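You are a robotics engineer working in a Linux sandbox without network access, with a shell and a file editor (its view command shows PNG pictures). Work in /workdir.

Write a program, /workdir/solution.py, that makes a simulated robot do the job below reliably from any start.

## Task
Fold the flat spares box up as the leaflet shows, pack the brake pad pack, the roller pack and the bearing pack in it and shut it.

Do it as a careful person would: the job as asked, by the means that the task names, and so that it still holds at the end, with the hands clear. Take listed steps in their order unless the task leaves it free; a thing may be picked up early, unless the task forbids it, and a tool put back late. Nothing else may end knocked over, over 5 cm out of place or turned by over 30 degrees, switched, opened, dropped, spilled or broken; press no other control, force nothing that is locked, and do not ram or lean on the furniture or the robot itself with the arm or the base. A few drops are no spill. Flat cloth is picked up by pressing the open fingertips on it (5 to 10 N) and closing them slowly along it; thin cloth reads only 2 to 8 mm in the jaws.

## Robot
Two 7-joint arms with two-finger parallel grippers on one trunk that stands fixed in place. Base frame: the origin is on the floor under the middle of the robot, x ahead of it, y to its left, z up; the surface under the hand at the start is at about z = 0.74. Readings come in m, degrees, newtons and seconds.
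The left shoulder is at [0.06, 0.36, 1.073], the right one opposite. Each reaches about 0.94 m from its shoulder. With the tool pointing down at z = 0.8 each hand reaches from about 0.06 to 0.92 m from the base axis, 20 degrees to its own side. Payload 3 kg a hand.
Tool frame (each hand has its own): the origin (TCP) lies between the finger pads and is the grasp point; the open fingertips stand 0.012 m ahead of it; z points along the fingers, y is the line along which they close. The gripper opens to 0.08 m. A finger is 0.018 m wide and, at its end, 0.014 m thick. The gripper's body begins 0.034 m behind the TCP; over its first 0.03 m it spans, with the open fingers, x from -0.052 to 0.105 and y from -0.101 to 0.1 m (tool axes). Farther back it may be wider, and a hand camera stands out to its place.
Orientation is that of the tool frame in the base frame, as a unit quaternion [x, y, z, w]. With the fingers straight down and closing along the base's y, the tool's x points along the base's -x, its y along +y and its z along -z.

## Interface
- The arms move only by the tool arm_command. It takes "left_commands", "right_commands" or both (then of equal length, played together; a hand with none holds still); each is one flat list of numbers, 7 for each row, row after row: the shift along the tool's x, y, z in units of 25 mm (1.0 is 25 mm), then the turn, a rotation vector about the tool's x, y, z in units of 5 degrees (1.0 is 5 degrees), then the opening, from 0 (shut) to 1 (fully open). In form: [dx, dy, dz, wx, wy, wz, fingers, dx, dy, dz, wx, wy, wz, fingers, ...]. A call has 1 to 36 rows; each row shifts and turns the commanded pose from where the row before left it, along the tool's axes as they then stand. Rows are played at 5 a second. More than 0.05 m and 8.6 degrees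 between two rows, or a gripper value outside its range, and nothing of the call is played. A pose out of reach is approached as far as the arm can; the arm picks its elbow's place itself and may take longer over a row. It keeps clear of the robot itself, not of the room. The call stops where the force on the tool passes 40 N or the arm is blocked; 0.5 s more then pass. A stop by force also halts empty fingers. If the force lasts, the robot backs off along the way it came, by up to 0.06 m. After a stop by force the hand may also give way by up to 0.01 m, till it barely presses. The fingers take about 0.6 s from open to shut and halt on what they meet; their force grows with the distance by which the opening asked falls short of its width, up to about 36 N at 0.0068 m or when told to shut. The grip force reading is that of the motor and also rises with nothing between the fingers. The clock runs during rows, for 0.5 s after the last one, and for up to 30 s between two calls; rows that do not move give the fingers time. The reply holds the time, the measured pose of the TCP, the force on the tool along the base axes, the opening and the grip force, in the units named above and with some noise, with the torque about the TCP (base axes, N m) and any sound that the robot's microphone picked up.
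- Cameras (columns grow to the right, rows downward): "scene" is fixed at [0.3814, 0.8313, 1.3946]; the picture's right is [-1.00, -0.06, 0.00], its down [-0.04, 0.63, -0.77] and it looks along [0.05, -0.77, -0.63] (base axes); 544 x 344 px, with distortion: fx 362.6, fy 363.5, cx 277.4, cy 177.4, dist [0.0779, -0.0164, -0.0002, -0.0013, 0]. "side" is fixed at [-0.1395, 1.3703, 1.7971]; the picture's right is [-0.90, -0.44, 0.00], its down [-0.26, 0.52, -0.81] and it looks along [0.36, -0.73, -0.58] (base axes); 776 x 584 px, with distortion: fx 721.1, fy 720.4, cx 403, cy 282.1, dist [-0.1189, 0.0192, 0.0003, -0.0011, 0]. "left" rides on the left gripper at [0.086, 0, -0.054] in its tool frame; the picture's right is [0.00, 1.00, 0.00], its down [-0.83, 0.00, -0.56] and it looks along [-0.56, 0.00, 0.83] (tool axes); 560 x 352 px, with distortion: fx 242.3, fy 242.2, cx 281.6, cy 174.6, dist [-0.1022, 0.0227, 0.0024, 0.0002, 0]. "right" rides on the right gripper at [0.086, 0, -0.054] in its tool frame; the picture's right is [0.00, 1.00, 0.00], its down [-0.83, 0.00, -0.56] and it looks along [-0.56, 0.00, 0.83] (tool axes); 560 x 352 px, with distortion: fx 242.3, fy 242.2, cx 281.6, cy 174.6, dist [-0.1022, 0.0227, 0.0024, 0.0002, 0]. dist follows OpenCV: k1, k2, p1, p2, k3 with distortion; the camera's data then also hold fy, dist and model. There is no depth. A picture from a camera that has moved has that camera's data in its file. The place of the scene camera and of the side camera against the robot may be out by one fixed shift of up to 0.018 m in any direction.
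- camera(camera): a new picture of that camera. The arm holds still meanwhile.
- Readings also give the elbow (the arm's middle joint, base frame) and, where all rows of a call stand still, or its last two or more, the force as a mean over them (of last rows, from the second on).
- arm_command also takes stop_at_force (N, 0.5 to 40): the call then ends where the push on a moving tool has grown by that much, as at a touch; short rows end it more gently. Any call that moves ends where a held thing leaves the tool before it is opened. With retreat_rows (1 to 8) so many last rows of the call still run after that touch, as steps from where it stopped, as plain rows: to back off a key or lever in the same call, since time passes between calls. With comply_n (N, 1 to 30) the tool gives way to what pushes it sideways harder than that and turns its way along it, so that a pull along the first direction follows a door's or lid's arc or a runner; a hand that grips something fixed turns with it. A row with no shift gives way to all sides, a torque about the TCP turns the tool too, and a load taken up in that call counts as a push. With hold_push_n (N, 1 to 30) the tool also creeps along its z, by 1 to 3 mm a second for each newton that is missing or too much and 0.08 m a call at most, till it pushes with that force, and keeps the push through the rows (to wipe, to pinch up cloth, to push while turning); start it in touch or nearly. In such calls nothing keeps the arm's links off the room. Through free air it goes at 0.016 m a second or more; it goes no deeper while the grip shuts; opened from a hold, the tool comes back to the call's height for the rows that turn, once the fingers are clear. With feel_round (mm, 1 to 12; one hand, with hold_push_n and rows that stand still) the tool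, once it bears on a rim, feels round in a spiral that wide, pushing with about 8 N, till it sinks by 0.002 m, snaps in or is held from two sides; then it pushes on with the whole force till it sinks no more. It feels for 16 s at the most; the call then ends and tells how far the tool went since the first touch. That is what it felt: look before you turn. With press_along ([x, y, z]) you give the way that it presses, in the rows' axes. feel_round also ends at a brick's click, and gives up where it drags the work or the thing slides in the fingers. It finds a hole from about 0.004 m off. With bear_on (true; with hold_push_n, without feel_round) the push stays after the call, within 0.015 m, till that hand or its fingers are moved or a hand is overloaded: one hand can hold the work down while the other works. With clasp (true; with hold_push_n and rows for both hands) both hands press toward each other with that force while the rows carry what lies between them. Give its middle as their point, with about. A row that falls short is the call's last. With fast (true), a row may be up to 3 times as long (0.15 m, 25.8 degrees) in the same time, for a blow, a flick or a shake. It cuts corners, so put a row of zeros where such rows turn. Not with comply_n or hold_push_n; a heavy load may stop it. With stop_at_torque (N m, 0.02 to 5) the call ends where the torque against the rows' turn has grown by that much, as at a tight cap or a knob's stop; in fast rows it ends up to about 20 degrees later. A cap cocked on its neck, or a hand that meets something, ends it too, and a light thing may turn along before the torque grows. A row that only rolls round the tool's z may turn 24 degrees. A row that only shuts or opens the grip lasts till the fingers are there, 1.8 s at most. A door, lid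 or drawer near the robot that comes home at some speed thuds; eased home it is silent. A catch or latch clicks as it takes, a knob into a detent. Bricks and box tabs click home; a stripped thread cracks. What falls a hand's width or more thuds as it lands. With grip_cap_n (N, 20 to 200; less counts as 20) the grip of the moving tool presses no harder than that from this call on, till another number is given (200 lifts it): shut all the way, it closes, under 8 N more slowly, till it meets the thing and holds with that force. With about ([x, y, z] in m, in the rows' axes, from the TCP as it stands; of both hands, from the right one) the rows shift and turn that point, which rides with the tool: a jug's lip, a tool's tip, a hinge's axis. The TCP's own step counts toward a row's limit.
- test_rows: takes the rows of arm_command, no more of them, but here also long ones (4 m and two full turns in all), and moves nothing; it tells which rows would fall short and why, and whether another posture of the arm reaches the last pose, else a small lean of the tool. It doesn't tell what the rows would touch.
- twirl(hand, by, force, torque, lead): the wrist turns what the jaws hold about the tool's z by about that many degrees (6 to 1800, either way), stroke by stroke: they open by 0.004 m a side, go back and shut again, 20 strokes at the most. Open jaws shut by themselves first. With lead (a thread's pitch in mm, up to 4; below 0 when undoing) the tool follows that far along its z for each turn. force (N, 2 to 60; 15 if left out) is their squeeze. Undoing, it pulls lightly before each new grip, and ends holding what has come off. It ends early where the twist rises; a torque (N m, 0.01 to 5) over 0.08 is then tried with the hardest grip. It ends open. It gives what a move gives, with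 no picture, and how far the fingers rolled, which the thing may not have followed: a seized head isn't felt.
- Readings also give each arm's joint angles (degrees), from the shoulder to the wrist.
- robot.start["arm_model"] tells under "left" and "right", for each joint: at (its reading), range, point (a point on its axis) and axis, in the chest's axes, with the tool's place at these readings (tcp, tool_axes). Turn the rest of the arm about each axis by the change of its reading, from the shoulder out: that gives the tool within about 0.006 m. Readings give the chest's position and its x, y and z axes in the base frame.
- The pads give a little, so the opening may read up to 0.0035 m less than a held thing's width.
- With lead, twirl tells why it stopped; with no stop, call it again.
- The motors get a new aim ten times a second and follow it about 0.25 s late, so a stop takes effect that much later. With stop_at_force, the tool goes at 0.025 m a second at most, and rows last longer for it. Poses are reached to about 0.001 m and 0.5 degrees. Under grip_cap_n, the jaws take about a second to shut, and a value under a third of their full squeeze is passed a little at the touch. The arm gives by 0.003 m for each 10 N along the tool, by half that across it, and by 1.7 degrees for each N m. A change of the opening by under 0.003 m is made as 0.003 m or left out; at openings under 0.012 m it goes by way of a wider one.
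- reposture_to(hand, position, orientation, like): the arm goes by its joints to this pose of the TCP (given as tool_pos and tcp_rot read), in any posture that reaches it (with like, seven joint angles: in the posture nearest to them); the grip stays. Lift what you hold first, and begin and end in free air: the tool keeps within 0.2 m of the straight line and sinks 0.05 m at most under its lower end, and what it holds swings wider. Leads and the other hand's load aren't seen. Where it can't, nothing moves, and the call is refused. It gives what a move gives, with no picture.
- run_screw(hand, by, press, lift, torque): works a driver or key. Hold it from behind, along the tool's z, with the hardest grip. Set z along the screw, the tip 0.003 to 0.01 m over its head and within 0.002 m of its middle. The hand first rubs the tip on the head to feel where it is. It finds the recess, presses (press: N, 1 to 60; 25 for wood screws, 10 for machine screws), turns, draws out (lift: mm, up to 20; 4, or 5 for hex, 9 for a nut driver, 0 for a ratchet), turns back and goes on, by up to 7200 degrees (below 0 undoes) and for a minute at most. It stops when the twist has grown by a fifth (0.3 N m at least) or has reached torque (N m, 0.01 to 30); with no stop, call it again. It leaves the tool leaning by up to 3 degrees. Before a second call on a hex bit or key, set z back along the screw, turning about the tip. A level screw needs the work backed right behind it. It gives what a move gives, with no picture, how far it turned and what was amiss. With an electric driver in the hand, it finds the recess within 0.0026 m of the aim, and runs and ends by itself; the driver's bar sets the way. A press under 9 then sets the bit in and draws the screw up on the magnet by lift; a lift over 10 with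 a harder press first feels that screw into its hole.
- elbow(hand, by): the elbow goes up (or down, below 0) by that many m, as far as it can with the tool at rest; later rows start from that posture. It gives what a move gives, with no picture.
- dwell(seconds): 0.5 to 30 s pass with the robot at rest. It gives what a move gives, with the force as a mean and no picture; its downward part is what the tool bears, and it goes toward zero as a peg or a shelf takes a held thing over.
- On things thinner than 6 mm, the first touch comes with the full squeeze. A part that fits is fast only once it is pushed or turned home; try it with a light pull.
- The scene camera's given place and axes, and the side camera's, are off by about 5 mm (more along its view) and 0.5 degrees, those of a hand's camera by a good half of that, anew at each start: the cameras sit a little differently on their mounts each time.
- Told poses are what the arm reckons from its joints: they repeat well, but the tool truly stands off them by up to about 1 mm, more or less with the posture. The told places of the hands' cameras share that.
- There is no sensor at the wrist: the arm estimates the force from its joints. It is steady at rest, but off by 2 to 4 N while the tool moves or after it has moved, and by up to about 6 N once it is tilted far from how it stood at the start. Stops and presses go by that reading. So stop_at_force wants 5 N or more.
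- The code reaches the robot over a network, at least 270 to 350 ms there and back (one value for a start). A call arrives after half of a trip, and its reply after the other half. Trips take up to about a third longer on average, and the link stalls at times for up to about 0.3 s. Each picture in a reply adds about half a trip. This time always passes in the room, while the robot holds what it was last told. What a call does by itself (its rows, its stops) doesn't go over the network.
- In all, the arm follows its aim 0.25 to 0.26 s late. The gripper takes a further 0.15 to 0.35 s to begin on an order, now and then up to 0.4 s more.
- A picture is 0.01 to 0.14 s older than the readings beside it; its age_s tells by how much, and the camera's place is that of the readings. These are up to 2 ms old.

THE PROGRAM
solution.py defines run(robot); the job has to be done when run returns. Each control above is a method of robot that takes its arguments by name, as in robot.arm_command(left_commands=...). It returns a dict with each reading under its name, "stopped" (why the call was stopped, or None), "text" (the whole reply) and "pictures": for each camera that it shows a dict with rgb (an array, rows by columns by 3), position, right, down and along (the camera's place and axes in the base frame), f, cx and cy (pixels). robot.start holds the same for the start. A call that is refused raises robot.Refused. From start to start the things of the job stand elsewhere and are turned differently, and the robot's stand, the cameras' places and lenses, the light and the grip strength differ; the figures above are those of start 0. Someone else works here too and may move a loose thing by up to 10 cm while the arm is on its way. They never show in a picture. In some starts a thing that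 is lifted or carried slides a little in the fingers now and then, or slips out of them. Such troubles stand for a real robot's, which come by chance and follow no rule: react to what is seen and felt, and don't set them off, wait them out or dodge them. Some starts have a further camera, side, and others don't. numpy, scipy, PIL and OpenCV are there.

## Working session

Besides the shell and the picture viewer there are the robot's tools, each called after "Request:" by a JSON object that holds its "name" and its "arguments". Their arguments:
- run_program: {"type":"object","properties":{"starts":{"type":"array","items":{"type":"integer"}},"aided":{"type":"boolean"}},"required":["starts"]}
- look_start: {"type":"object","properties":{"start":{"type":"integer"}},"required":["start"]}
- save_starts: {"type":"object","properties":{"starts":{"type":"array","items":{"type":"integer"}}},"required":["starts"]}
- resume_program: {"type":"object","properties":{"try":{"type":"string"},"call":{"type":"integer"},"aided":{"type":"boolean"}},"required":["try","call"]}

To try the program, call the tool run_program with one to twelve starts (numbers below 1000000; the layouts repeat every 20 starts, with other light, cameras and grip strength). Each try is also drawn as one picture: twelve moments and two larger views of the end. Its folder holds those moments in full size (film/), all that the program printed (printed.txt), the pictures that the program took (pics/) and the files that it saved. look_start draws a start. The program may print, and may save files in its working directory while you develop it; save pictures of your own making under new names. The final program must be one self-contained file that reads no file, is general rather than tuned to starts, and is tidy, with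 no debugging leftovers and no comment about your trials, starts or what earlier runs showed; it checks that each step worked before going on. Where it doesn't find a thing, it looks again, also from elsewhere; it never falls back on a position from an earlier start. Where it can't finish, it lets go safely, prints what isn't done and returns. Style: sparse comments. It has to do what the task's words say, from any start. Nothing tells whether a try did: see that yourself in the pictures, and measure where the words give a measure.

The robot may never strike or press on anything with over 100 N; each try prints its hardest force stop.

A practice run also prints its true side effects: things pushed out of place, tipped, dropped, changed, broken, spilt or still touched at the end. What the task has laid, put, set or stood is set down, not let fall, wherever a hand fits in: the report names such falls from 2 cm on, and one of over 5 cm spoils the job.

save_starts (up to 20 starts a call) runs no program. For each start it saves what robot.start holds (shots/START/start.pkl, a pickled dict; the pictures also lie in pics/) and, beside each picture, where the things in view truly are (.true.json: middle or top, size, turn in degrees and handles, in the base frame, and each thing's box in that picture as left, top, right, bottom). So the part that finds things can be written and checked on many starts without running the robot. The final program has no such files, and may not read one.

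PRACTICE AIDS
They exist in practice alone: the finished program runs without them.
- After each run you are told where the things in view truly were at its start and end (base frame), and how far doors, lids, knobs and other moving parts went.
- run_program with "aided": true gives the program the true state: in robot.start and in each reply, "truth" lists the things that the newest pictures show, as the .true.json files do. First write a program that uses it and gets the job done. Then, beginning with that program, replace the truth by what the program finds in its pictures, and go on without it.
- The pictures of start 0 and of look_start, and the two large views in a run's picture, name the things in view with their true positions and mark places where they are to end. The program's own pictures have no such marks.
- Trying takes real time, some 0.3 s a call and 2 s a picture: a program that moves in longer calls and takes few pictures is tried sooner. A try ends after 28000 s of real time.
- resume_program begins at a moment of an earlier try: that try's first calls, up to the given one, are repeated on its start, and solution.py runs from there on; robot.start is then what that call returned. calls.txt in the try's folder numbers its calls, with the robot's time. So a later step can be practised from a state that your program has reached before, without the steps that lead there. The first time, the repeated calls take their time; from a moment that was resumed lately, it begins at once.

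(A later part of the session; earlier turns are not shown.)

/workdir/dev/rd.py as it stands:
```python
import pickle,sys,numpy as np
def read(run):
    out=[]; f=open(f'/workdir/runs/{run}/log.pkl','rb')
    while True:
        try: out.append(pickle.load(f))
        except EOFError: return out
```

```bash
cd /workdir; cat src/b_sight.py
```

```text
# ---------------------------------------------------------------- cameras

def block(xs, ys, zs):
    return np.array([[x, y, z] for x in xs for y in ys for z in zs], float)


def solid(points):
    """A convex body as the planes that bound it."""
    return np.unique(ConvexHull(points).equations.round(6), axis=0)


def placed(planes, T):
    return planes @ np.linalg.inv(T)


FINGER = solid(np.vstack([block((-11, 11), (-2, 15), (14,)), block((-12, 12), (-2, 28), (-22, -40))]))
PALM = solid(block((-31, 31), (-106, 106), (-31, -130)))
WRIST = [solid(block((-56, 118), (-26, 26), (-44, -110))), solid(block((-75, 75), (-75, 75), (-110, -380)))]


class View:
    """A picture from a hand's camera, in table coordinates: the base frame, lowered to the table top."""

    def __init__(self, picture, hand, tools, mount):
        self.hand, self.rgb = hand, picture['rgb'].astype(np.float32)
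        self.log = np.log(self.rgb + 12)
        told = np.array([picture[k] for k in ('right', 'down', 'along')])
        self.told = 1000 * np.array(picture['position']) - TABLE * Z, told
        self.focal, self.centre = np.array([picture['f'], picture.get('fy', picture['f'])]), [picture['cx'], picture['cy']]
        self.dist = picture.get('dist', np.zeros(5))
        self.mount(mount)
        self.hands = []
        for h, (T, gap) in tools.items():
            fingers = [placed(FINGER, T @ rigid(rot(Z, a)) @ rigid(p=gap / 2 * Y)) for a in (0, 180)]
            self.hands += fingers + [placed(part, T) for part in [PALM] + WRIST * (h != hand)]

    def mount(self, error):
        """Corrects the camera's told place by a shift and a turn in its own axes."""
        eye, axes = self.told
        self.eye, self.axes = eye + error[:3] @ axes, Rotation.from_rotvec(np.radians(error[3:])).as_matrix().T @ axes

    def project(self, points):
        """Pixels; far outside the picture for what the camera can't see."""
        local = (points - self.eye) @ self.axes.T
        depth = np.maximum(local[..., 2], 1e-3)
        x, y = np.clip(local[..., 0] / depth, -3, 3), np.clip(local[..., 1] / depth, -3, 3)
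        (k1, k2, p1, p2, k3), r = self.dist, x * x + y * y
        s = 1 + r * (k1 + r * (k2 + r * k3))
        return np.stack([x * s + 2 * p1 * x * y + p2 * (r + 2 * x * x),
                         y * s + 2 * p2 * x * y + p1 * (r + 2 * y * y)], -1) * self.focal + self.centre

    def on_plane(self, pixel, z):
        matrix = np.array([[self.focal[0], 0, self.centre[0]], [0, self.focal[1], self.centre[1]], [0, 0, 1]])
        ray = np.r_[cv2.undistortPoints(pixel[None, None], matrix, np.array(self.dist, float))[0, 0], 1] @ self.axes
        return self.eye + ray * (z - self.eye[2]) / min(ray[2], -1e-3)

    def faces(self, point):
        """Whether the camera looks down on this point, not too flatly."""
        return self.inside(self.project(point), -10) and unit(self.eye - point)[2] > 0.45

    def inside(self, pixels, margin=0):
        return ((pixels >= margin) & (pixels <= np.array(self.rgb.shape[1::-1]) - 1 - margin)).all(-1)

    def clear(self, points, bodies=()):
        """Which points are hidden neither by the hands nor by these bodies."""
        ray, seen = self.eye - points, np.ones(len(points), bool)
        start = 0.5 / np.linalg.norm(ray, axis=1)
        for planes in [*self.hands, *bodies]:
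            rate = ray @ planes[:, :3].T + 1e-9
            share = -(points @ planes[:, :3].T + planes[:, 3]) / rate
            enters, leaves = np.where(rate < 0, share, 0).max(1), np.where(rate > 0, share, 1).min(1)
            seen &= np.maximum(enters, start) > leaves
        return seen

    def sample(self, image, pixels):
        flat = pixels.reshape(len(pixels), -1, 2).astype(np.float32)
        values = cv2.remap(image, flat, None, cv2.INTER_LINEAR, borderMode=cv2.BORDER_REPLICATE)
        return values.reshape(pixels.shape[:-1] + image.shape[2:])


# ---------------------------------------------------------------- the box

def flipped(outline, sx=-1, sy=1):
    return [(sx * x, sy * y) for x, y in outline]


def symmetric(*half):
    return [*half, *flipped(half)[::-1]]


SIDE = [(91.5, -83.5), (145, -83.5), (145, 83.5), (91.5, 83.5)]
EAR = [(94.5, 83.5), (143.3, 83.5), (143.3, 122), (132.5, 142.5), (94.5, 142.5)]
WING = [(87.5, 146), (96, 147.5), (106, 153), (115, 163), (133, 196), (133, 279), (87.5, 296.5)]
# Parent, a point of the crease, its axis, and the outline in the flat blank. The angles of the base and of the back
# wall are those against the table, about the crease between them.
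PANELS = {
    'base': (None, (0, 86.5), -X, symmetric((91.5, -86.5), (91.5, 86.5))),
    'far side': ('base', (91.5, 0), -Y, SIDE),
    'near side': ('base', (-91.5, 0), Y, flipped(SIDE)),
    'far back ear': ('far side', (0, 83.5), X, EAR),
    'near back ear': ('near side', (0, 83.5), X, flipped(EAR)),
    'far front ear': ('far side', (0, -83.5), -X, flipped(EAR, 1, -1)),
    'near front ear': ('near side', (0, -83.5), -X, flipped(EAR, -1, -1)),
    'front wall': ('base', (0, -86.5), -X, symmetric((92.5, -86.5), (92.5, -139.8))),
    'wall top': ('front wall', (0, -139.8), -X, symmetric((88, -139.8), (88, -146.5))),
    'inner wall': ('wall top', (0, -146.5), -X, symmetric((88, -146.5), (86, -198.5), (68, -198.5), (66, -201.5),
                                                          (33, -201.5), (31, -198.5))),
    'back wall': (None, (0, 86.5), X, symmetric((92.5, 86.5), (92.5, 139.5))),
    'lid': ('back wall', (0, 139.5), X, symmetric((88, 139.5), (88, 303.5))),
    'far wing': ('lid', (87.5, 0), -Y, WING),
    'near wing': ('lid', (-87.5, 0), Y, flipped(WING)),
    'flap': ('lid', (0, 303.5), X, symmetric((82.5, 303.5), (71, 348.5))),
}
NAMES = list(PANELS)
PARENT = np.array([NAMES.index(p[0]) if p[0] else -1 for p in PANELS.values()])
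PIVOT = np.array([[*p[1], CARD / 2] for p in PANELS.values()])
AXIS = np.array([p[2] for p in PANELS.values()])
OUTLINE = [np.array([[x, y, CARD / 2] for x, y in p[3]]) for p in PANELS.values()]
PLATES = [solid(np.vstack([o - 0.3 * Z, o + 0.3 * Z])) for o in OUTLINE]


def carried_by():
    carries = np.eye(len(NAMES), dtype=bool)
    for i, parent in enumerate(PARENT):
        if parent >= 0:
            carries[:, i] |= carries[:, parent]
    return carries


def edge_pieces():
    """Short pieces of the cut edges and creases: panel, is a crease, middle, half length as a vector, way outward."""
    pieces = []
    for i, outline in enumerate(OUTLINE):
        for a, b in zip(outline, np.roll(outline, -1, 0)):
            on = [j for j in range(len(NAMES)) if (j == i or PARENT[j] == i)
                  and np.abs(np.cross([a - PIVOT[j], b - PIVOT[j]], AXIS[j])).max() < 0.6]
            length, out = np.linalg.norm(b - a), unit(np.cross(b - a, Z))
            if length < 8 or on not in ([], [i]) or i == 0:
                continue
            n = int(np.ceil(length / 16))
            out *= np.sign(out @ (a - outline.mean(0)))
            pieces += [(i, bool(on), a + (b - a) * (k + 0.5) / n, (b - a) * 0.42 / n, out) for k in range(n)]
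    return [np.array(column) for column in zip(*pieces)]


def carried(names):
    return CARRIES[[NAMES.index(name) for name in names]].any(0)


CARRIES = carried_by()
PANEL_OF, IS_CREASE, MIDDLE, HALF, OUTWARD = edge_pieces()


def dot(a, b):
    return (a * b).sum(-1, keepdims=True)


def units(v):
    return v / (np.linalg.norm(v, axis=-1, keepdims=True) + 1e-9)


class Box:
    """Place (x, y, z, yaw) and fold angles, fitted to the edges in pictures."""

    def __init__(self, x, y, yaw, folds=np.zeros(len(NAMES))):
        self.state = np.r_[x, y, 0, yaw, folds]
        self.doubt = self.in_sight = self.matched = None

    def copy(self, place=None):
        return Box(*(self.place() if place is None else place), self.state[4:])

    def sure(self):
        return self.matched.sum() > max(20, 0.6 * self.in_sight.sum()) and self.doubt[:2].max() < 2

    def __getitem__(self, name):
        return self.state[4 + NAMES.index(name)]

    def __setitem__(self, name, angle):
        self.state[4 + NAMES.index(name)] = angle

    def place(self):
        return self.state[[0, 1, 3]]

    def frames(self):
        turns, frames = Rotation.from_rotvec(AXIS * np.radians(self.state[4:, None])).as_matrix(), []
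        root = rigid(rot(Z, self.state[3]), self.state[:3])
        for parent, R, pivot in zip(PARENT, turns, PIVOT):
            frames.append((root if parent < 0 else frames[parent]) @ rigid(R, pivot - R @ pivot))
        return np.array(frames)

    def bodies(self):
        return [placed(plate, T) for plate, T in zip(PLATES, self.frames())]

    def outlines(self):
        return [outline @ T[:3, :3].T + T[:3, 3] for outline, T in zip(OUTLINE, self.frames())]

    def edges(self, view, panels):
        """The pieces in sight: panel, point, half length and, where the fluted face shows, half its width."""
        frames, keep = self.frames(), panels[PANEL_OF]
        panel, crease = PANEL_OF[keep], IS_CREASE[keep, None]
        R = frames[panel, :3, :3]
        point, half, out = [np.einsum('nij,nj->ni', R, v[keep]) for v in (MIDDLE, HALF, OUTWARD)]
        point += frames[panel, :3, 3]
        sight, face = units(view.eye - point), R[:, :, 2] * CARD / 2
        fluted = ~crease & (dot(out, sight) > 0)
        onward = np.einsum('nij,nj->ni', frames[np.maximum(PARENT[panel], 0), :3, :3], OUTWARD[keep])
        across, corner = units(np.cross(half, sight)), units(out - onward)
        contour = dot(out, across) * dot(onward, across) < 0
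        fold = CARD / 2 * np.where(contour, across * np.sign(dot(out, across)),
                                   corner * np.where(dot(corner, sight) > 0, 1, -1.4))
        point += np.where(crease, fold, ~fluted * face * np.sign(dot(face, sight)))
        seen = (~crease | (dot(out, onward) < cos(28)))[:, 0]
        seen &= view.inside(view.project(point + half), 3) & view.inside(view.project(point - half), 3)
        seen &= np.abs(dot(units(half), sight))[:, 0] < 0.93
        ends = np.vstack([point[seen] + half[seen], point[seen] - half[seen]])
        seen[seen] = view.clear(ends, self.bodies()).reshape(2, -1).all(0)
        return panel[seen], point[seen], half[seen], (face * fluted)[seen], crease[seen, 0]

    def measure(self, view, reach, panels=None):
        """For each piece in sight, how much it looks like an edge at each half pixel across it, and how it moves."""
        panel, point, half, width, crease = self.edges(view, np.ones(len(NAMES), bool) if panels is None else panels)
        if not len(panel):
            return None
        at, along = view.project(point), (view.project(point + half) - view.project(point - half)) / 2
        across = units(along[:, ::-1] * [1, -1])
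        slope = np.hstack([dot(view.project(point + 0.1 * d) - at, across) / 0.1 for d in np.eye(3)])
        spread = np.minimum(np.round(1.8 * np.abs(dot(slope, width))).astype(int), 10)
        steps = np.arange(-2 * reach - 16, 2 * reach + 17) / 2
        pixels = (at[:, None, None] + steps[:, None, None] * across[:, None, None]
                  + np.linspace(-1, 1, 15)[:, None] * along[:, None, None])
        patch, shown = view.sample(view.log, pixels), view.inside(pixels[:, :, 7], 1)
        rise = gaussian_filter1d(patch.mean(2), 1.5, axis=1, order=1) * 5 * shown[..., None]
        # A fluted face shows as a bar that is dark, at least in its holes.
        grey = patch.mean(3)
        dark = gaussian_filter1d(grey.mean(2) - 2 * grey.std(2), 1.5, axis=1, order=1) * 5 * shown
        middle = np.arange(16, len(steps) - 16)
        down, up = [np.maximum(0, sign * np.take_along_axis(dark, middle + sign * spread, 1)) for sign in (-1, 1)]
        bar = (down + up + np.minimum(down, up)) / 2
        strength = np.where(spread > 0, bar, np.sqrt((rise[:, middle] ** 2).mean(2)))
        return dict(panel=panel, point=point, slope=slope, crease=crease, score=strength / (strength + 0.2))

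    def rates(self, view, found):
        """Pixels across each piece for a unit of each number of the state, and of the camera's mount."""
        frames, point, slope = self.frames(), found['point'], found['slope']
        axes = np.einsum('nij,nj->ni', frames[:, :3, :3], AXIS)
        pivots = np.einsum('nij,nj->ni', frames[:, :3, :3], PIVOT) + frames[:, :3, 3]
        torque = np.radians(np.cross(point[:, None] - np.vstack([self.state[:3], view.eye, pivots]), slope[:, None]))
        folds = (torque[:, 2:] * axes).sum(2) * CARRIES.T[found['panel']]
        return np.hstack([slope, torque[:, 0, 2:], folds]), -np.hstack([slope @ view.axes.T, torque[:, 1] @ view.axes.T])

    def shift(self, views, panels, reach):
        """Tries all places within reach."""
        span = np.arange(-reach, reach + 0.1)
        tried = np.array(np.meshgrid(span, span, 0, np.arange(-reach, reach + 0.1, 2) / 4)).reshape(4, -1).T
        total = -0.002 * (tried ** 2).sum(1)
        for view in views:
            found = self.measure(view, 30, panels)
            if found:
                score = maximum_filter1d(found['score'], 3, axis=1)
                offsets = np.clip(np.round(2 * self.rates(view, found)[0][:, :4] @ tried.T), -60, 60).astype(int)
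                total += np.take_along_axis(score, offsets + 60, 1).sum(0)
        self.state[:4] += tried[total.argmax()]

    def sweep(self, views, name, angles, panels):
        """Tries these angles for one fold."""
        panels, totals = panels & CARRIES[NAMES.index(name)], []
        for self[name] in angles:
            found = [self.measure(view, 1, panels) for view in views]
            totals.append(sum((f['score'].max(1) - 0.45) @ np.where(f['crease'], 0.5, 1) for f in found if f))
        self[name] = angles[np.argmax(totals)]

    def refine(self, views, mounts, slack, reaches=(5, 4, 3, 2, 2)):
        """Least squares for the state and the cameras' mounts; slack says how far each number may be out."""
        n, prior = len(self.state), self.state.copy()
        known = block_diag(np.diag(1 / slack ** 2), mounts.known, np.diag(np.tile(1 / WOBBLE ** 2, len(views))))
        change = np.zeros(len(known))
        for reach in reaches:
            H, pull, hits = known.copy(), -known @ change, np.zeros((2, len(NAMES)))
            for k, view in enumerate(views):
                shared, own = n + 6 * HANDS.index(view.hand) + np.arange(6), n + 12 + 6 * k + np.arange(6)
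                view.mount(mounts.error[shared - n] + change[shared] + change[own])
                found = self.measure(view, reach)
                if not found:
                    continue
                offset, score = peaks(found['score'], reach)
                J = np.zeros((len(offset), len(known)))
                J[:, :n], J[:, shared] = self.rates(view, found)
                J[:, own] = J[:, shared]
                noise = (0.4 + 0.3 * (found['slope'] ** 2).sum(1)) * np.where(found['crease'], 6, 1)
                weight = np.clip(4 * score - 1.2, 0, 1) / (noise + (4 * offset / reach) ** 2 / 3)
                H += J.T * weight @ J
                pull += J.T @ (weight * offset)
                cut = ~found['crease']
                np.add.at(hits, (0, found['panel']), cut)
                np.add.at(hits, (1, found['panel']), cut & (score > 0.4) & (np.abs(offset) < 1.5))
            change += np.linalg.solve(H, pull)
            self.state = prior + change[:n]
        spread = np.linalg.inv(H)
        self.doubt, (self.in_sight, self.matched) = np.sqrt(np.diag(spread))[:n], hits
        return Mounts(mounts.error + change[n:n + 12], spread[n:n + 12, n:n + 12])


def peaks(score, reach):
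    """The offset in pixels and the height of the best peak near the middle of each row."""
    steps, rows = np.arange(-2 * reach, 2 * reach + 1) / 2, np.arange(len(score))
    inner = score[:, 1:-1]
    tops = inner * (inner >= score[:, :-2]) * (inner >= score[:, 2:])
    best = (tops * (1 - 0.3 * (steps[1:-1] / reach) ** 2)).argmax(1)
    a, b, c = [score[rows, best + k] for k in range(3)]
    return steps[best + 1] + np.clip(0.25 * (c - a) / np.maximum(2 * b - a - c, 1e-6), -0.25, 0.25), tops[rows, best]


WOBBLE = np.array([0.4, 0.4, 0.4, 0.1, 0.1, 0.1])


class Mounts:
    """How the two hand cameras sit, against what they tell, and how well that is known."""

    def __init__(self, error=np.zeros(12), spread=np.diag(np.tile([2, 2, 3.5, 0.3, 0.3, 0.3], 2) ** 2)):
        self.error, self.known = error, np.linalg.inv(spread)

    def __getitem__(self, hand):
        return self.error.reshape(2, 6)[HANDS.index(hand)]


def fit(box, views, mounts, loose, reach=10):
    """The box as the views show it; loose gives the angle or the range of each fold that may have changed much."""
    box, ranges = box.copy(), {name: span for name, span in loose.items() if np.size(span) == 2}
    for name in loose.keys() - ranges.keys():
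        box[name] = loose[name]
    box.shift(views, ~carried(ranges), reach)
    for k, (name, (low, high)) in enumerate(ranges.items()):
        box.sweep(views, name, np.arange(low, high + 1, 1.5), ~carried(list(ranges)[k + 1:]))
    box.refine(views, mounts, np.r_[3, 3, 0.3, 1, np.where(np.abs(box.state[4:]) < 4, 0.7, 3)])
    return box


# ---------------------------------------------------------------- the table and what lies on it

CELL, FINE = 4, 1.5
GRID = np.stack(np.meshgrid(np.arange(100, 1000, CELL), np.arange(-600, 800, CELL), [0], indexing='ij'), -1)[:, :, 0]
PATCH = FINE * np.stack(np.meshgrid(np.arange(-66, 67), np.arange(-66, 67), [0], indexing='ij'), -1)[:, :, 0]
# Size, and a test for the pack's colour in log red, green and blue.
PACKS = {
    'brake pad pack': ((80, 50, 21), lambda r, g, b: r - g > 0.52),
    'roller pack': ((68, 46, 20), lambda r, g, b: g - b > 0.68),
    'bearing pack': ((48, 48, 19), lambda r, g, b: (b - r > 0.4) & (b - g > 0.19)),
}


def cells(points):
    index = np.round((np.asarray(points)[..., :2] - GRID[0, 0, :2]) / CELL).astype(int)
    return tuple(np.moveaxis(np.clip(index, 0, np.array(GRID.shape[:2]) - 1), -1, 0))


def hue(log):
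    return log[..., :2] - log[..., 1:]


def is_card(colour):
    return (np.abs(colour - [0.21, 0.35]) < [0.13, 0.17]).all(-1)


def distance(mask, cell=CELL):
    return cv2.distanceTransform(np.uint8(~mask), cv2.DIST_L2, 5) * cell


def footprint(bodies, origin=GRID[0, 0], shape=GRID.shape[:2], cell=CELL):
    mask = np.zeros(shape, np.uint8)
    for points in bodies:
        cv2.fillConvexPoly(mask, cv2.convexHull(np.int32(16 * (points - origin)[:, 1::-1] / cell)), 1, shift=4)
    return mask > 0


def from_above(view):
    """The picture's colours laid on the table's plane, and where it shows that."""
    pixels = view.project(GRID)
    shown = view.inside(pixels, 1) & (np.linalg.norm(GRID - view.eye, axis=2) < 2.5 * view.eye[2])
    shown[shown] = view.clear(GRID[shown])
    log = view.sample(cv2.GaussianBlur(view.log, (0, 0), 1), pixels)
    return hue(log), shown & (log[..., 1] > 3.6)


def match_outline(maps, bodies, at, yaws, cell, half):
    """Slides and turns the outline of bodies(yaw), seen as if near at, over each view's map of evidence.

    Gives the best score, from -1 to 1, the yaw and the cell."""
    best = -1, 0, (0, 0)
    for yaw in yaws:
        total, weight, parts = 0, 0, bodies(yaw)
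        for view, score in maps:
            shadows = [view.eye + (p - view.eye) * (at[2] - view.eye[2]) / np.minimum(p[:, 2:] - view.eye[2], -30)
                       for p in parts]
            shape = footprint(shadows, at - half * cell, (2 * half + 1,) * 2, cell)
            rim = distance(shape, 1) <= 4
            mould = np.float32(2.0 * shape - rim) / rim.sum()
            total = total + cv2.matchTemplate(np.float32(score), np.float32(mould), cv2.TM_CCORR)
            weight = weight + cv2.matchTemplate(np.float32(score != 0), np.float32(abs(mould)), cv2.TM_CCORR)
        total /= np.maximum(weight, 0.85)
        best = max(best, (total.max(), yaw, np.unravel_index(total.argmax(), total.shape)))
    return best


def find_box(views, like, turn):
    """Roughly where a box folded like this one is, turned from it by up to turn; or None."""
    maps = [(view, np.pad(shown * np.where(is_card(colour), 1, -1), 100))
            for view, (colour, shown) in zip(views, map(from_above, views))]
    x, y, yaw = like.place()
    score, yaw, cell = match_outline(maps, lambda a: like.copy((x, y, a)).outlines(), np.array([x, y, 0]),
                                     yaw + np.arange(-turn, turn + 1, 3), CELL, 100)
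    log('find_box', score, yaw, GRID[cell]) #dbg
    return like.copy((*GRID[cell][:2], yaw)) if score > 0.5 else None


class Table:
    """The table's top as far as it was seen; how far each place is from its edge, and from the leaflet."""

    def __init__(self, views, box):
        card, maps = distance(footprint(box.outlines())), [from_above(view) for view in views]
        bare, beside = np.zeros(card.shape, bool), (card > 8) & (card < 50)
        for hand in HANDS:
            own = [m for m, view in zip(maps, views) if view.hand == hand]
            usual = np.median(np.vstack([colour[shown & beside] for colour, shown in own]), axis=0)
            for colour, shown in own:
                bare |= shown & (np.abs(colour - usual) < 0.09).all(2) & (np.abs((colour - usual).sum(2)) < 0.13)
        bare = cv2.medianBlur(np.uint8(bare | (card <= 8)), 5)
        labels = cv2.connectedComponents(bare)[1]
        self.top = footprint([GRID[(labels == labels[cells(box.state)]) & (card > 35)]])
        self.near, self.from_edge = GRID[self.top][:, 0].min(), distance(~self.top)
        _, labels, stats, _ = cv2.connectedComponentsWithStats(
            cv2.morphologyEx(np.uint8(self.top & (bare == 0)), cv2.MORPH_OPEN, np.ones((5, 5), np.uint8)))
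        leaflet = (labels > 0) & (stats[labels, cv2.CC_STAT_AREA] * CELL ** 2 > 160 ** 2)
        self.from_leaflet = np.minimum(distance(leaflet), 1000) - distance(~leaflet)


class Pack:
    """A pack as it lies: its middle, its yaw and its size along its own axes."""

    def __init__(self, name, at, yaw, size):
        self.name, self.at, self.yaw, self.size = name, np.array(at, float), yaw, np.array(size, float)

    def corners(self):
        return block(*np.outer(self.size, [-0.5, 0.5])) @ rot(Z, self.yaw).T + self.at


def sightings(view, name, z):
    """Where the patches of the pack's colour lie, if at height z, and how many pixels they have."""
    mask = np.uint8(PACKS[name][1](*cv2.split(cv2.GaussianBlur(view.log, (0, 0), 0.7))))
    _, _, stats, middles = cv2.connectedComponentsWithStats(cv2.morphologyEx(mask, cv2.MORPH_OPEN, np.ones((3, 3), np.uint8)))
    found = [(view.on_plane(middle, z), count) for middle, count in zip(middles[1:], stats[1:, cv2.CC_STAT_AREA])]
    return [(p, count) for p, count in found if 25 < count < 9000 * (view.focal[0] / np.linalg.norm(p - view.eye)) ** 2]


def evidence(view, name, points, bodies):
    """How much the picture speaks for the pack at these points: its colour does most, labels and glare less."""
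    pixels = view.project(points)
    shown = view.inside(pixels, 1)
    shown[shown] = view.clear(points[shown], bodies)
    log = view.sample(view.log, pixels)
    colour, light = hue(log), log[..., 1]
    tests = {n: test(*cv2.split(log)) for n, (_, test) in PACKS.items()}
    plain = shown & ~np.any(list(tests.values()), 0)
    card, score = plain & is_card(colour), np.where(plain, 0.7, -1)
    for ground, alike, brighter in ((card, 0.09, np.inf), (plain & ~card & (light < 5.2), 0.13, 0.3)):
        if ground.sum() > 1500:
            score[(np.abs(colour - np.median(colour[ground], 0)) < alike).all(-1)
                  & (light < np.median(light[ground]) + brighter)] = -1
    return np.where(tests[name], 1.2, score) * shown


def find_pack(name, views, area, floor=0, bodies=()):
    """The pack, lying in this area on any of its faces; or None."""
    (a, b, c), best, found, tried = PACKS[name][0], 0.55, None, []
    for spot, _ in sorted((s for view in views for s in sightings(view, name, floor + c / 2)), key=lambda s: -s[1]):
        if best > 0.7 or len(tried) == 4 or not area[cells(spot)] or any(np.linalg.norm(spot - p) < 25 for p in tried):
            continue
        tried.append(spot)
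        for size, odds in (((a, b, c), 0), ((a, c, b), 0.1), ((b, c, a), 0.12)):
            at, yaw = np.r_[spot[:2], floor + size[2] / 2], 0
            maps = [(view, evidence(view, name, at + PATCH, bodies)) for view in views if view.faces(at)]
            if not maps or best > 0.8:
                continue
            for turns in (np.arange(0, 180, 6), np.arange(-4, 5)):
                score, yaw, cell = match_outline(maps, lambda w: [Pack(name, at, w, size).corners()], at, yaw + turns, FINE, 44)
            if score - odds > best:
                best, found = score - odds, Pack(name, at + PATCH[44:, 44:][cell], yaw, size)
                found.score = score #dbg
    return found
```

```bash
cd /workdir; ls runs | tail -30 | tr '\n' ' '; echo; tail -60 runs/060_start2/solution.py; ls runs/060_start2; cat runs/060_start2/printed.txt | head -40
```

```text
052_start2 053_start2 054_start2 055_start2 056_start2 057_start2 058_start2 059_start2 060_start2 061_start2 062_start2 063_start2 064_start2 065_start2 066_start2 067_start0 067_start11 067_start16 067_start5 067_start7 067_start8 068_start1 068_start10 068_start12 068_start3 068_start4 068_start6 068_start9 069_start12 070_start12 
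def ears(g):
    g.move(left=[way([0,150,130],att(90),48)],right=[way([0,-150,130],att(-90),76)]); look(g,'sides')
    press(g,'right',0,-178,-90,10,76)
    fold_ear(g,'left',-1,1,157); look(g,'ear'); fold_ear(g,'left',1,1,157); look(g,'ear')
    g.go('right',*let_up(g,'right',110)); press(g,'left',0,165,90,10,76); look(g,'held')
    fold_ear(g,'right',1,-1,138); look(g,'ear'); fold_ear(g,'right',-1,-1,138); g.go('right',way([0,-150,130])); look(g,'ears')
def front(g):
    fold_up(g,'right',0,-86.5,-90,112,90,hold=4,tops=(17,45),push=7.5,extra=2); look(g,'front')
    roll_over(g); g.go('right',way([0,-150,130],att(-90))); look(g,'rolled')
    g.go('left',*let_up(g,'left',150))
def run(robot):
    g=Rig(Logged(robot)); look(g,'start',()); g.set_frame()
    g.move(left=[way([420,300,260],att(90))],right=[way([450,-200,260],att(-90))])
    pick(g,'roller pack'); put(g,'roller pack',660,-240,-180+10); g.go('right',way([450,-250,200],att(-90)))
    look(g,'cleared'); slide_blank(g,450,50,15); look(g,'slid')
    sides(g); ears(g); front(g)
def st(g,t):
    T=g.robot.T; n=lambda k:T[k]['now'] if k in T else -1
    log(t,'fw %.0f wt %.0f iw %.0f sides %.0f %.0f ears %.0f %.0f'%tuple(n(k) for k in('front wall','wall top','inner wall','left side','right side','left front ear','right front ear')),g.lag('right'),g.force('right'),'gap %.1f'%g.gap('right'),g.reply['right_grip_force'],g.heard)
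def roll_over(g):
    R = att(-180)
    def at(y, z, gap):
        return way([0, y - gap / 2, z], R, gap)
    def stand(angle, back=0):
        return at(-103.7 - 112 * cos(angle) - 1.4 * sin(angle) - back, 112 * sin(angle) - 1.4 * cos(angle) - 8.6, 60)
    def ray(angle):
        return np.array([sin(angle), cos(angle)])
    def over(angle, gap=None):
        r = np.interp(angle, [50, 80, 90, 105, 180], [43, 52, 44, 47, 41])
        y, z = [-86.5, 54.7] + 6.7 * ray(min(0.7*angle,70)) + r * ray(angle) + 1.4 * ray(angle - 90)
        return at(y - (13.5 if angle < 90 else 0), z, gap or max(0,y + 88.3))
    start = min(g.angle['front wall'] + 2, 70)
    first = stand(start, 12)
    g.go('right', way(first[0] + 40 * Z, R, 60), first)
    g.go('right', *[stand(a) for a in np.linspace(start, 88, 8)], *[over(a, 60) for a in (22, 35, 50, 65, 80, 90)], step=8)
    g.robot.camera(camera='left'); st(g,90)
    g.go('right', over(100, 60), over(108, 60), over(108), STILL, STILL, step=5); st(g,108)
    for a in (120,135,150,160):
        g.go('right', *[over(b) for b in (a-8,a-4,a)], STILL, STILL, step=5); st(g,a)
    for a in (166,172):
        g.go('right', over(a), STILL, STILL, STILL, step=2); st(g,a)
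    g.go('right', way([0,-83.4,16],R,0), STILL, STILL, STILL, step=2); st(g,'shut')
    hold=g.gap('right')+0.7
    g.go('right', way(gap=hold), STILL, STILL, STILL, STILL, step=2); st(g,'light')
    for z in (11,8,5,2):
        g.go('right', way([0, -83.2, z]), STILL, step=1.2); st(g,'palm%d'%z)
    g.go('right', way(gap=24), STILL, STILL, STILL, step=2); st(g,'open')
    g.go('right', way([0, -83.2, 16]), way(gap=46), STILL, STILL, way([0, -83.2, 100])); st(g,'up')
def run(robot):
    g=Rig(Logged(robot)); sink(g,'left',6.4); look(g,'start'); roll_over(g)
def run(robot):
    g=Rig(Logged(robot)); sink(g,'left',6.4); look(g,'start'); R=att(-180); g.target['right']=g._to_tcp(np.array([0,-83.4,16.]),R); g.opening['right']=0
    g.go('right', way(gap=14), STILL, STILL, way(gap=9.0), STILL, STILL, STILL, STILL, step=2); st(g,'light')
    for z in (5,2,0,-1.5,-3,-4.5):
        g.go('right', way([0, -83.2, z]), STILL, step=1.2); st(g,'palm%d'%z)
        if g.force('right')[2]>33: break
    g.wait(3); st(g,'wait')
    g.go('right', way([0, -83.2, 9]), STILL, step=2); st(g,'eased')
    g.go('right', way(gap=24), STILL, STILL, STILL, step=2); st(g,'open')
    g.go('right', way([0, -83.2, 16]), way(gap=46), STILL, STILL, way([0, -83.2, 100])); st(g,'up')
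calls.txt
film
film.png
log.pkl
pics
printed.txt
solution.py
## LOOK start t 348.1 [455.  62.   2.] 12.0 0 bw=-1 fw=90 iw=121 lbe=93 ls=88 lid=1 rbe=89 rs=88 wt=59
light fw 90 wt 58 iw 121 sides 88 88 ears -1 -1 [ 0.7 -0.3 -0.5] [ 2.2  5.5 -2.1] gap 9.6 2.8 
palm5 fw 90 wt 62 iw 117 sides 88 88 ears -1 -1 [ 1.1 -0.5  7.4] [-2.1 -0.7 17.4] gap 9.6 2.7 
palm2 fw 90 wt 73 iw 106 sides 88 88 ears -1 -1 [ 1.2 -0.4  9.2] [-2.9 -1.4 22.3] gap 10.1 4.6 
palm0 fw 90 wt 80 iw 99 sides 89 89 ears -1 -1 [ 1.3 -0.3 10.5] [-3.4 -1.5 25.3] gap 10.4 5.1 click, click
palm-1 fw 90 wt 80 iw 99 sides 89 89 ears -1 -1 [ 1.4 -0.3 11.9] [-4.2 -2.5 28.5] gap 10.4 5.0 click, click
palm-3 fw 90 wt 82 iw 98 sides 89 89 ears -1 -1 [ 1.4 -0.3 13.3] [-5.8 -3.6 33.7] gap 10.4 5.6 click, click
wait fw 90 wt 84 iw 95 sides 89 89 ears -1 -1 [ 1.6 -0.2 13. ] [-4.9 -3.  32.9] gap 10.4 5.4 click, click
eased fw 90 wt 84 iw 96 sides 89 89 ears -1 -1 [ 1.4 -0.8  1.2] [1.6 3.8 2.9] gap 9.6 2.4 click, click
open fw 90 wt 83 iw 96 sides 89 89 ears -1 -1 [ 1.2 -0.9  1.5] [ 0.7  0.1 -1.9] gap 23.4 0.0 click, click
up fw 90 wt 83 iw 96 sides 89 89 ears -1 -1 [ 1.  -2.3  0.1] [ 1.   0.6 -0.2] gap 45.5 0.1 click, click
```

```bash
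cd /workdir; cat runs/070_start12/trace.txt | cut -c1-220; cat /tmp/tr.py; cat /tmp/sw.py
```

```text
== find the box and the packs c0 t0 -0 -1
find_box 0.912578 12.0 [412 204   0]
LOOK c6 t7 [411.8 205.5  11.2] 255/275 err [-2.4  1.2  0.1] 
== move the brake pad pack out of the way c6 t7 5 4
  pack brake pad pack [306.5 -17.   10.5] 115 [80. 50. 21.] 0.80 -65.0 0
  pack brake pad pack [305.3 -16.3  10.5] 115 [80. 50. 21.] 0.81 -65.0 0
  load 49.8 [ 0.9 -1.6  1.5]
  load 49.8 [ 1.1 -1.  -0.1]
  load 49.8 [-1.5  0.6 -0.1]
  put [ 384.2 -264.8   11.1] [ 0.  -1.7  2.5]
== move the roller pack out of the way c20 t35 4 -1
  pack roller pack [ 347.8 -138.9   10. ] 45 [68. 46. 20.] 0.85 -139.0 0
  pack roller pack [ 348.1 -138.7   10. ] 43 [68. 46. 20.] 0.86 -135.0 0
  load 45.6 [ 1.  -1.   1.2]
  load 45.6 [1.  0.4 1.9]
  load 45.6 [0.1 0.8 0.9]
  put [ 504.4 -243.9   11.5] [ 0.  -0.4  5.4]
== move the bearing pack out of the way c34 t58 4 -0
  pack bearing pack [458.  -93.5   9.5] 149 [48. 48. 19.] 0.89 -121.0 0
  pack bearing pack [459.3 -92.    9.5] 147 [48. 48. 19.] 0.91 -121.0 0
  load 47.7 [ 0.5 -0.2  3.3]
  load 47.7 [-0.2  0.5  0.1]
  load 47.7 [-0.1  0.3  0.4]
  put [ 613.  -191.7   11.7] [-0.3  0.   3.1]
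== slide the blank within reach of both hands c48 t82 4 -2
LOOK c51 t86 [413.9 204.7  11.2] 233/246 err [-0.4  0.5  0.1] 
  press left [ 0.1 -0.3  4.3] [-1.4 -1.6 13. ] -1.2
  press right [ 0.6 -0.   6.2] [-4.1 -4.  15.5] 2.7
>> Not done yet: slide the blank within reach of both hands (stopped in row 19 (left hand): the force on the tool passed its limit at 40 N (the readings are from after the stop); the commanded pose is now the measured on
UNSURE [401.5 193.1  -0.1   9.2   0.9  -0.2  -0.4   0.4   0.3   0.4   0.2   0.7  -0.2  -0.3  -0.3  -0.2   0.1  -0.3   0.1] 30.0 242.0 [0.8 2.2 0.3 0.3]
find_box 0.957228 9.236620576614904 [412 104   0]
LOOK c65 t111 [415.9 104.3  10.2] 213/221 err [-0.7  0.5 -0. ] 
  press left [ 0.7 -0.   4.3] [-3.4  0.7 12.7] -0.9000000000000002
  press right [ 0.3 -0.2  5.5] [-2.1 -1.4 14.6] 2.8000000000000003
LOOK c76 t132 [413.4  59.4   9.4] 248/260 err [-0.6 -0.   0.1] 
== fold up the far side wall c78 t143 54 37
LOOK c81 t144 [413.   60.8   9.4] 172/172 err [-0.9  1.5  0.1] fs 0+1 fbe 0+0 ffe 0+0
  press right [0.9 0.2 8.4] [ 0.9 -4.7 23.2] 0.2
  lift left lev -0.0 z 1.3 edge -0.3 give 4.1 push 8.4
  top r -1.6 [13.5  1.1  4.3]
LOOK c98 t176 [410.9  61.3  10. ] 69/69 err [-0.3  1.   0.3] fs 11-0
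  bend [ 5.  -0.1  8. ] [ 8.6  4.3 19.4]
  ## top [ 0.  -0.3  1. ] 10.0 0 fbe=-29 ffe=-29 fs=148 wt=1
LOOK c105 t199 [410.8  62.    9.8] 153/156 err [-0.4  1.6  0.1] fs 93-1 fbe -34-0 ffe -35+1
== fold up the near side wall c105 t199 53 29
LOOK c109 t204 [411.1  62.    9.8] 196/198 err [-0.2  1.5  0. ] ns 0+1 nbe 0+1 nfe 0+0
  press left [ 0.5 -0.5  7.1] [-4.8  6.5 22.8] -0.5
  lift right lev 0.4 z 0.5 edge -1.9 give 3.2 push 8.2
  top r -2.1 [-13.6  -1.1   4.9]
LOOK c127 t236 [415.5  61.9   9.8] 73/73 err [0.1 1.9 0.1] ns 8-0
  bend [-4.8  1.1  7.1] [-13.7  -4.8  22. ]
  ## top [-0.8 -1.8  1. ] 10.0 0 nbe=-35 nfe=-35 ns=150 fbe=-34 ffe=-35 fs=93
LOOK c134 t259 [414.4  61.5  10. ] 179/180 err [-0.4  1.6  0.1] ns 93-1 nbe -38+0 nfe -38+0
== fold in the back ears c135 t263 58 43
LOOK c138 t266 [414.2  60.5  10. ] 158/166 err [-0.6  0.6  0.1] fbe -34-2 nbe -38-2
  press right [-0.4 -0.1  7.5] [-3.4 -4.5 24.2] 2.3
  ## pinched [ 0.7 -0.6  2. ] 10.0 0 nbe=-38 nfe=-38 ns=93 fbe=-34 ffe=-35 fs=92
>> Not done yet: fold in the back ears (stopped in row 9 (left hand): the force on the tool passed its limit at 40 N (the readings are from after the stop); the commanded pose is now the measured one).
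LOOK c151 t294 [414.5  60.6  10. ] 161/167 err [-0.5  0.4  0.1] fbe -34-2 nbe -38-2
  press right [ 0.3 -0.   7.7] [-3.8 -4.9 25.2] 2.3
  ## pinched [ 1.4 -0.9  1. ] 10.0 0 nbe=158 nfe=-38 ns=89 fbe=-34 ffe=-35 fs=89
  ## pinched [ 1.4 -0.9  2. ] 10.0 0 nbe=93 nfe=-38 ns=88 fbe=157 ffe=-35 fs=92
LOOK c167 t345 [413.9  60.4  10.2] 144/163 err [-0.4 -0.1  0.1] fbe 93+1 nbe 93+1
== fold in the front ears c167 t345 -36 54
LOOK c170 t349 [413.9  60.8  10.1] 155/167 err [-0.5  0.4  0. ] ffe -35-0 nfe -38-1
  press left [-0.5 -1.   6.1] [-2.  -3.  20.9] -2.4
  ## pinched [0.2 0.1 2. ] 10.0 0 nbe=93 nfe=-38 ns=88 fbe=93 ffe=138 fs=89
  ## pinched [0.2 0.1 2. ] 10.0 0 nbe=93 nfe=138 ns=87 fbe=93 ffe=81 fs=86
LOOK c185 t396 [414.   61.   10.2] 141/159 err [-0.4  0.3  0. ] ffe 81-1 nfe 81-1
== fold up the front wall c185 t396 -26 48
LOOK c188 t400 [414.   60.9  10.2] 112/130 err [-0.5  0.2  0.1] nfe 81-4 fw 0+2
  press left [-1.1  0.3  5.9] [-4.1 -0.1 21. ] -2.6
  lift right lev 0.5 z 1.4 edge -1.6 give 3.9 push 10.0
  top r -2.3 [  0.3 -11.2   2.5]
  lift right lev 0.5 z 0.6 edge 0.2 give 4.1 push 7.9
  top r -4.3 [-0.8 -5.3  1.2]
LOOK c213 t452 [413.5  63.2  10.4] 31/32 err [-1.4  1.5  0.2] nfe 81-4 fw 10+1
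  bend [-0.1 -0.3  0.6] [-0.1 -3.2  1.1]
  ## top [ 1.6  0.6 23. ] 10.0 11 bw=7 fw=77 iw=2 nbe=93 nfe=88 ns=85 lid=5 fbe=93 ffe=88 fs=86 wt=6
LOOK c220 t472 [414.7  61.5  10.4] 129/146 err [-0.2 -0.   0.1] fw 40+4 wt 3-4
== lock the inner wall c220 t472 -23 49
  press left [-0.9 -0.   5.9] [-3.1 -0.2 23.2] -0.5
  ## over [0.3 0.4 1. ] 10.0 0 fw=91 iw=30 nbe=93 nfe=98 ns=85 fbe=92 ffe=98 fs=84 wt=58
  ## 160 [0.3 0.4 1. ] 10.0 0 fw=89 iw=102 nbe=93 nfe=90 ns=87 fbe=92 ffe=90 fs=87 wt=55
  ## pinched [0.3 0.4 2. ] 10.0 0 bw=-1 fw=90 iw=120 nbe=93 nfe=90 ns=87 fbe=92 ffe=90 fs=88 wt=59
[ 1.3  0.1 -0.2] [1.8 1.6 2.9] 8.8 
  ## pressed [0.3 0.4 2. ] 10.0 0 fw=90 iw=108 nbe=93 nfe=90 ns=87 fbe=92 ffe=90 fs=88 wt=70
[ 1.5  1.  11.3] [-5.1 -6.1 32.4] 
LOOK c239 t524 [415.3  62.4  10.5] 89/110 err [0.3 0.7 0.3] ffe 86-6 nfe 86-4 fw 52-3 wt 40-40 iw 70+1
>> Not done yet: lock the inner wall.
  press left [-1.1 -0.6  5.5] [-1.8 -0.3 22.8] -2.2
  ## over [-0.4 -0.3  2. ] 10.0 0 fw=52 iw=73 nbe=93 nfe=86 ns=88 fbe=92 ffe=86 fs=88 wt=41
>> Not done yet: lock the inner wall (stopped in row 8 (right hand): the force on the tool passed its limit at 45 N (the readings are from after the stop); the commanded pose is now the measured one).
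  press left [ 0.2 -0.4  5.9] [-3.5 -1.4 22.3] -1.2
  ## over [0.8 0.5 2. ] 10.0 0 fw=49 iw=72 nbe=93 nfe=87 ns=90 fbe=92 ffe=87 fs=90 wt=40
>> Not done yet: lock the inner wall (stopped in row 9 (right hand): the force on the tool passed its limit at 47 N (the readings are from after the stop); the commanded pose is now the measured one).
  press left [-0.8  0.   6.7] [-4.5 -1.5 24.3] -0.6
  ## over [1.1 2.4 2. ] 10.0 0 bw=-1 fw=46 iw=72 nbe=93 nfe=87 ns=90 fbe=92 ffe=87 fs=90 wt=40
>> Not done yet: lock the inner wall (stopped in row 8 (right hand): the force on the tool passed its limit at 43 N (the readings are from after the stop); the commanded pose is now the measured one).
>> Stopped; not done: lock the inner wall, and the steps after it.
import sys; sys.path.insert(0,'/workdir/dev')
from rd import read
exec(open('/workdir/src/a_rig.py').read())
np.set_printoptions(precision=1,suppress=True,linewidth=200)
L=read(sys.argv[1]); a,b=int(sys.argv[2]),int(sys.argv[3]); hs=sys.argv[4].split(',')
T={}
for i,(n,kw,o) in enumerate(L):
    T.update({t['name'].replace('flat spares box ',''):t for t in o.get('truth',[])})
    if 'left_joint angles' in o and a<=i<=b:
        bx=T['flat spares box']; O=np.array([*bx['centre'][:2],.74])*1000; A=rot(Z,bx['yaw'])
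        s=''
        for h in hs:
            R=Rotation.from_quat(o[h+'_tcp_rot']).as_matrix(); p=A.T@(1000*np.array(o[h+'_tool_pos'])+12*R[:,2]-O)
            s+=f" {h[0]} {p} F {A.T@np.array(o[h+'_contact_force'])} gap {1000*o[h+'_finger_gap']:.1f}"
        print(i,n[:6],o['t'],s,o['stopped'] or '')
import sys; sys.path.insert(0,'/workdir/dev')
from rd import read
exec(open('/workdir/src/a_rig.py').read())
np.set_printoptions(precision=0,suppress=True,linewidth=200)
L=read(sys.argv[1])
for i,(n,kw,o) in enumerate(L):
    if 'left_joint angles' in o:
        print(i,n[:6],o['t'],*[f"{h[0]} sw {swivel(h,o[h+'_joint angles']):.0f} {np.array(o[h+'_joint angles'])} {1000*np.array(o[h+'_tool_pos'])}" for h in HANDS])
```

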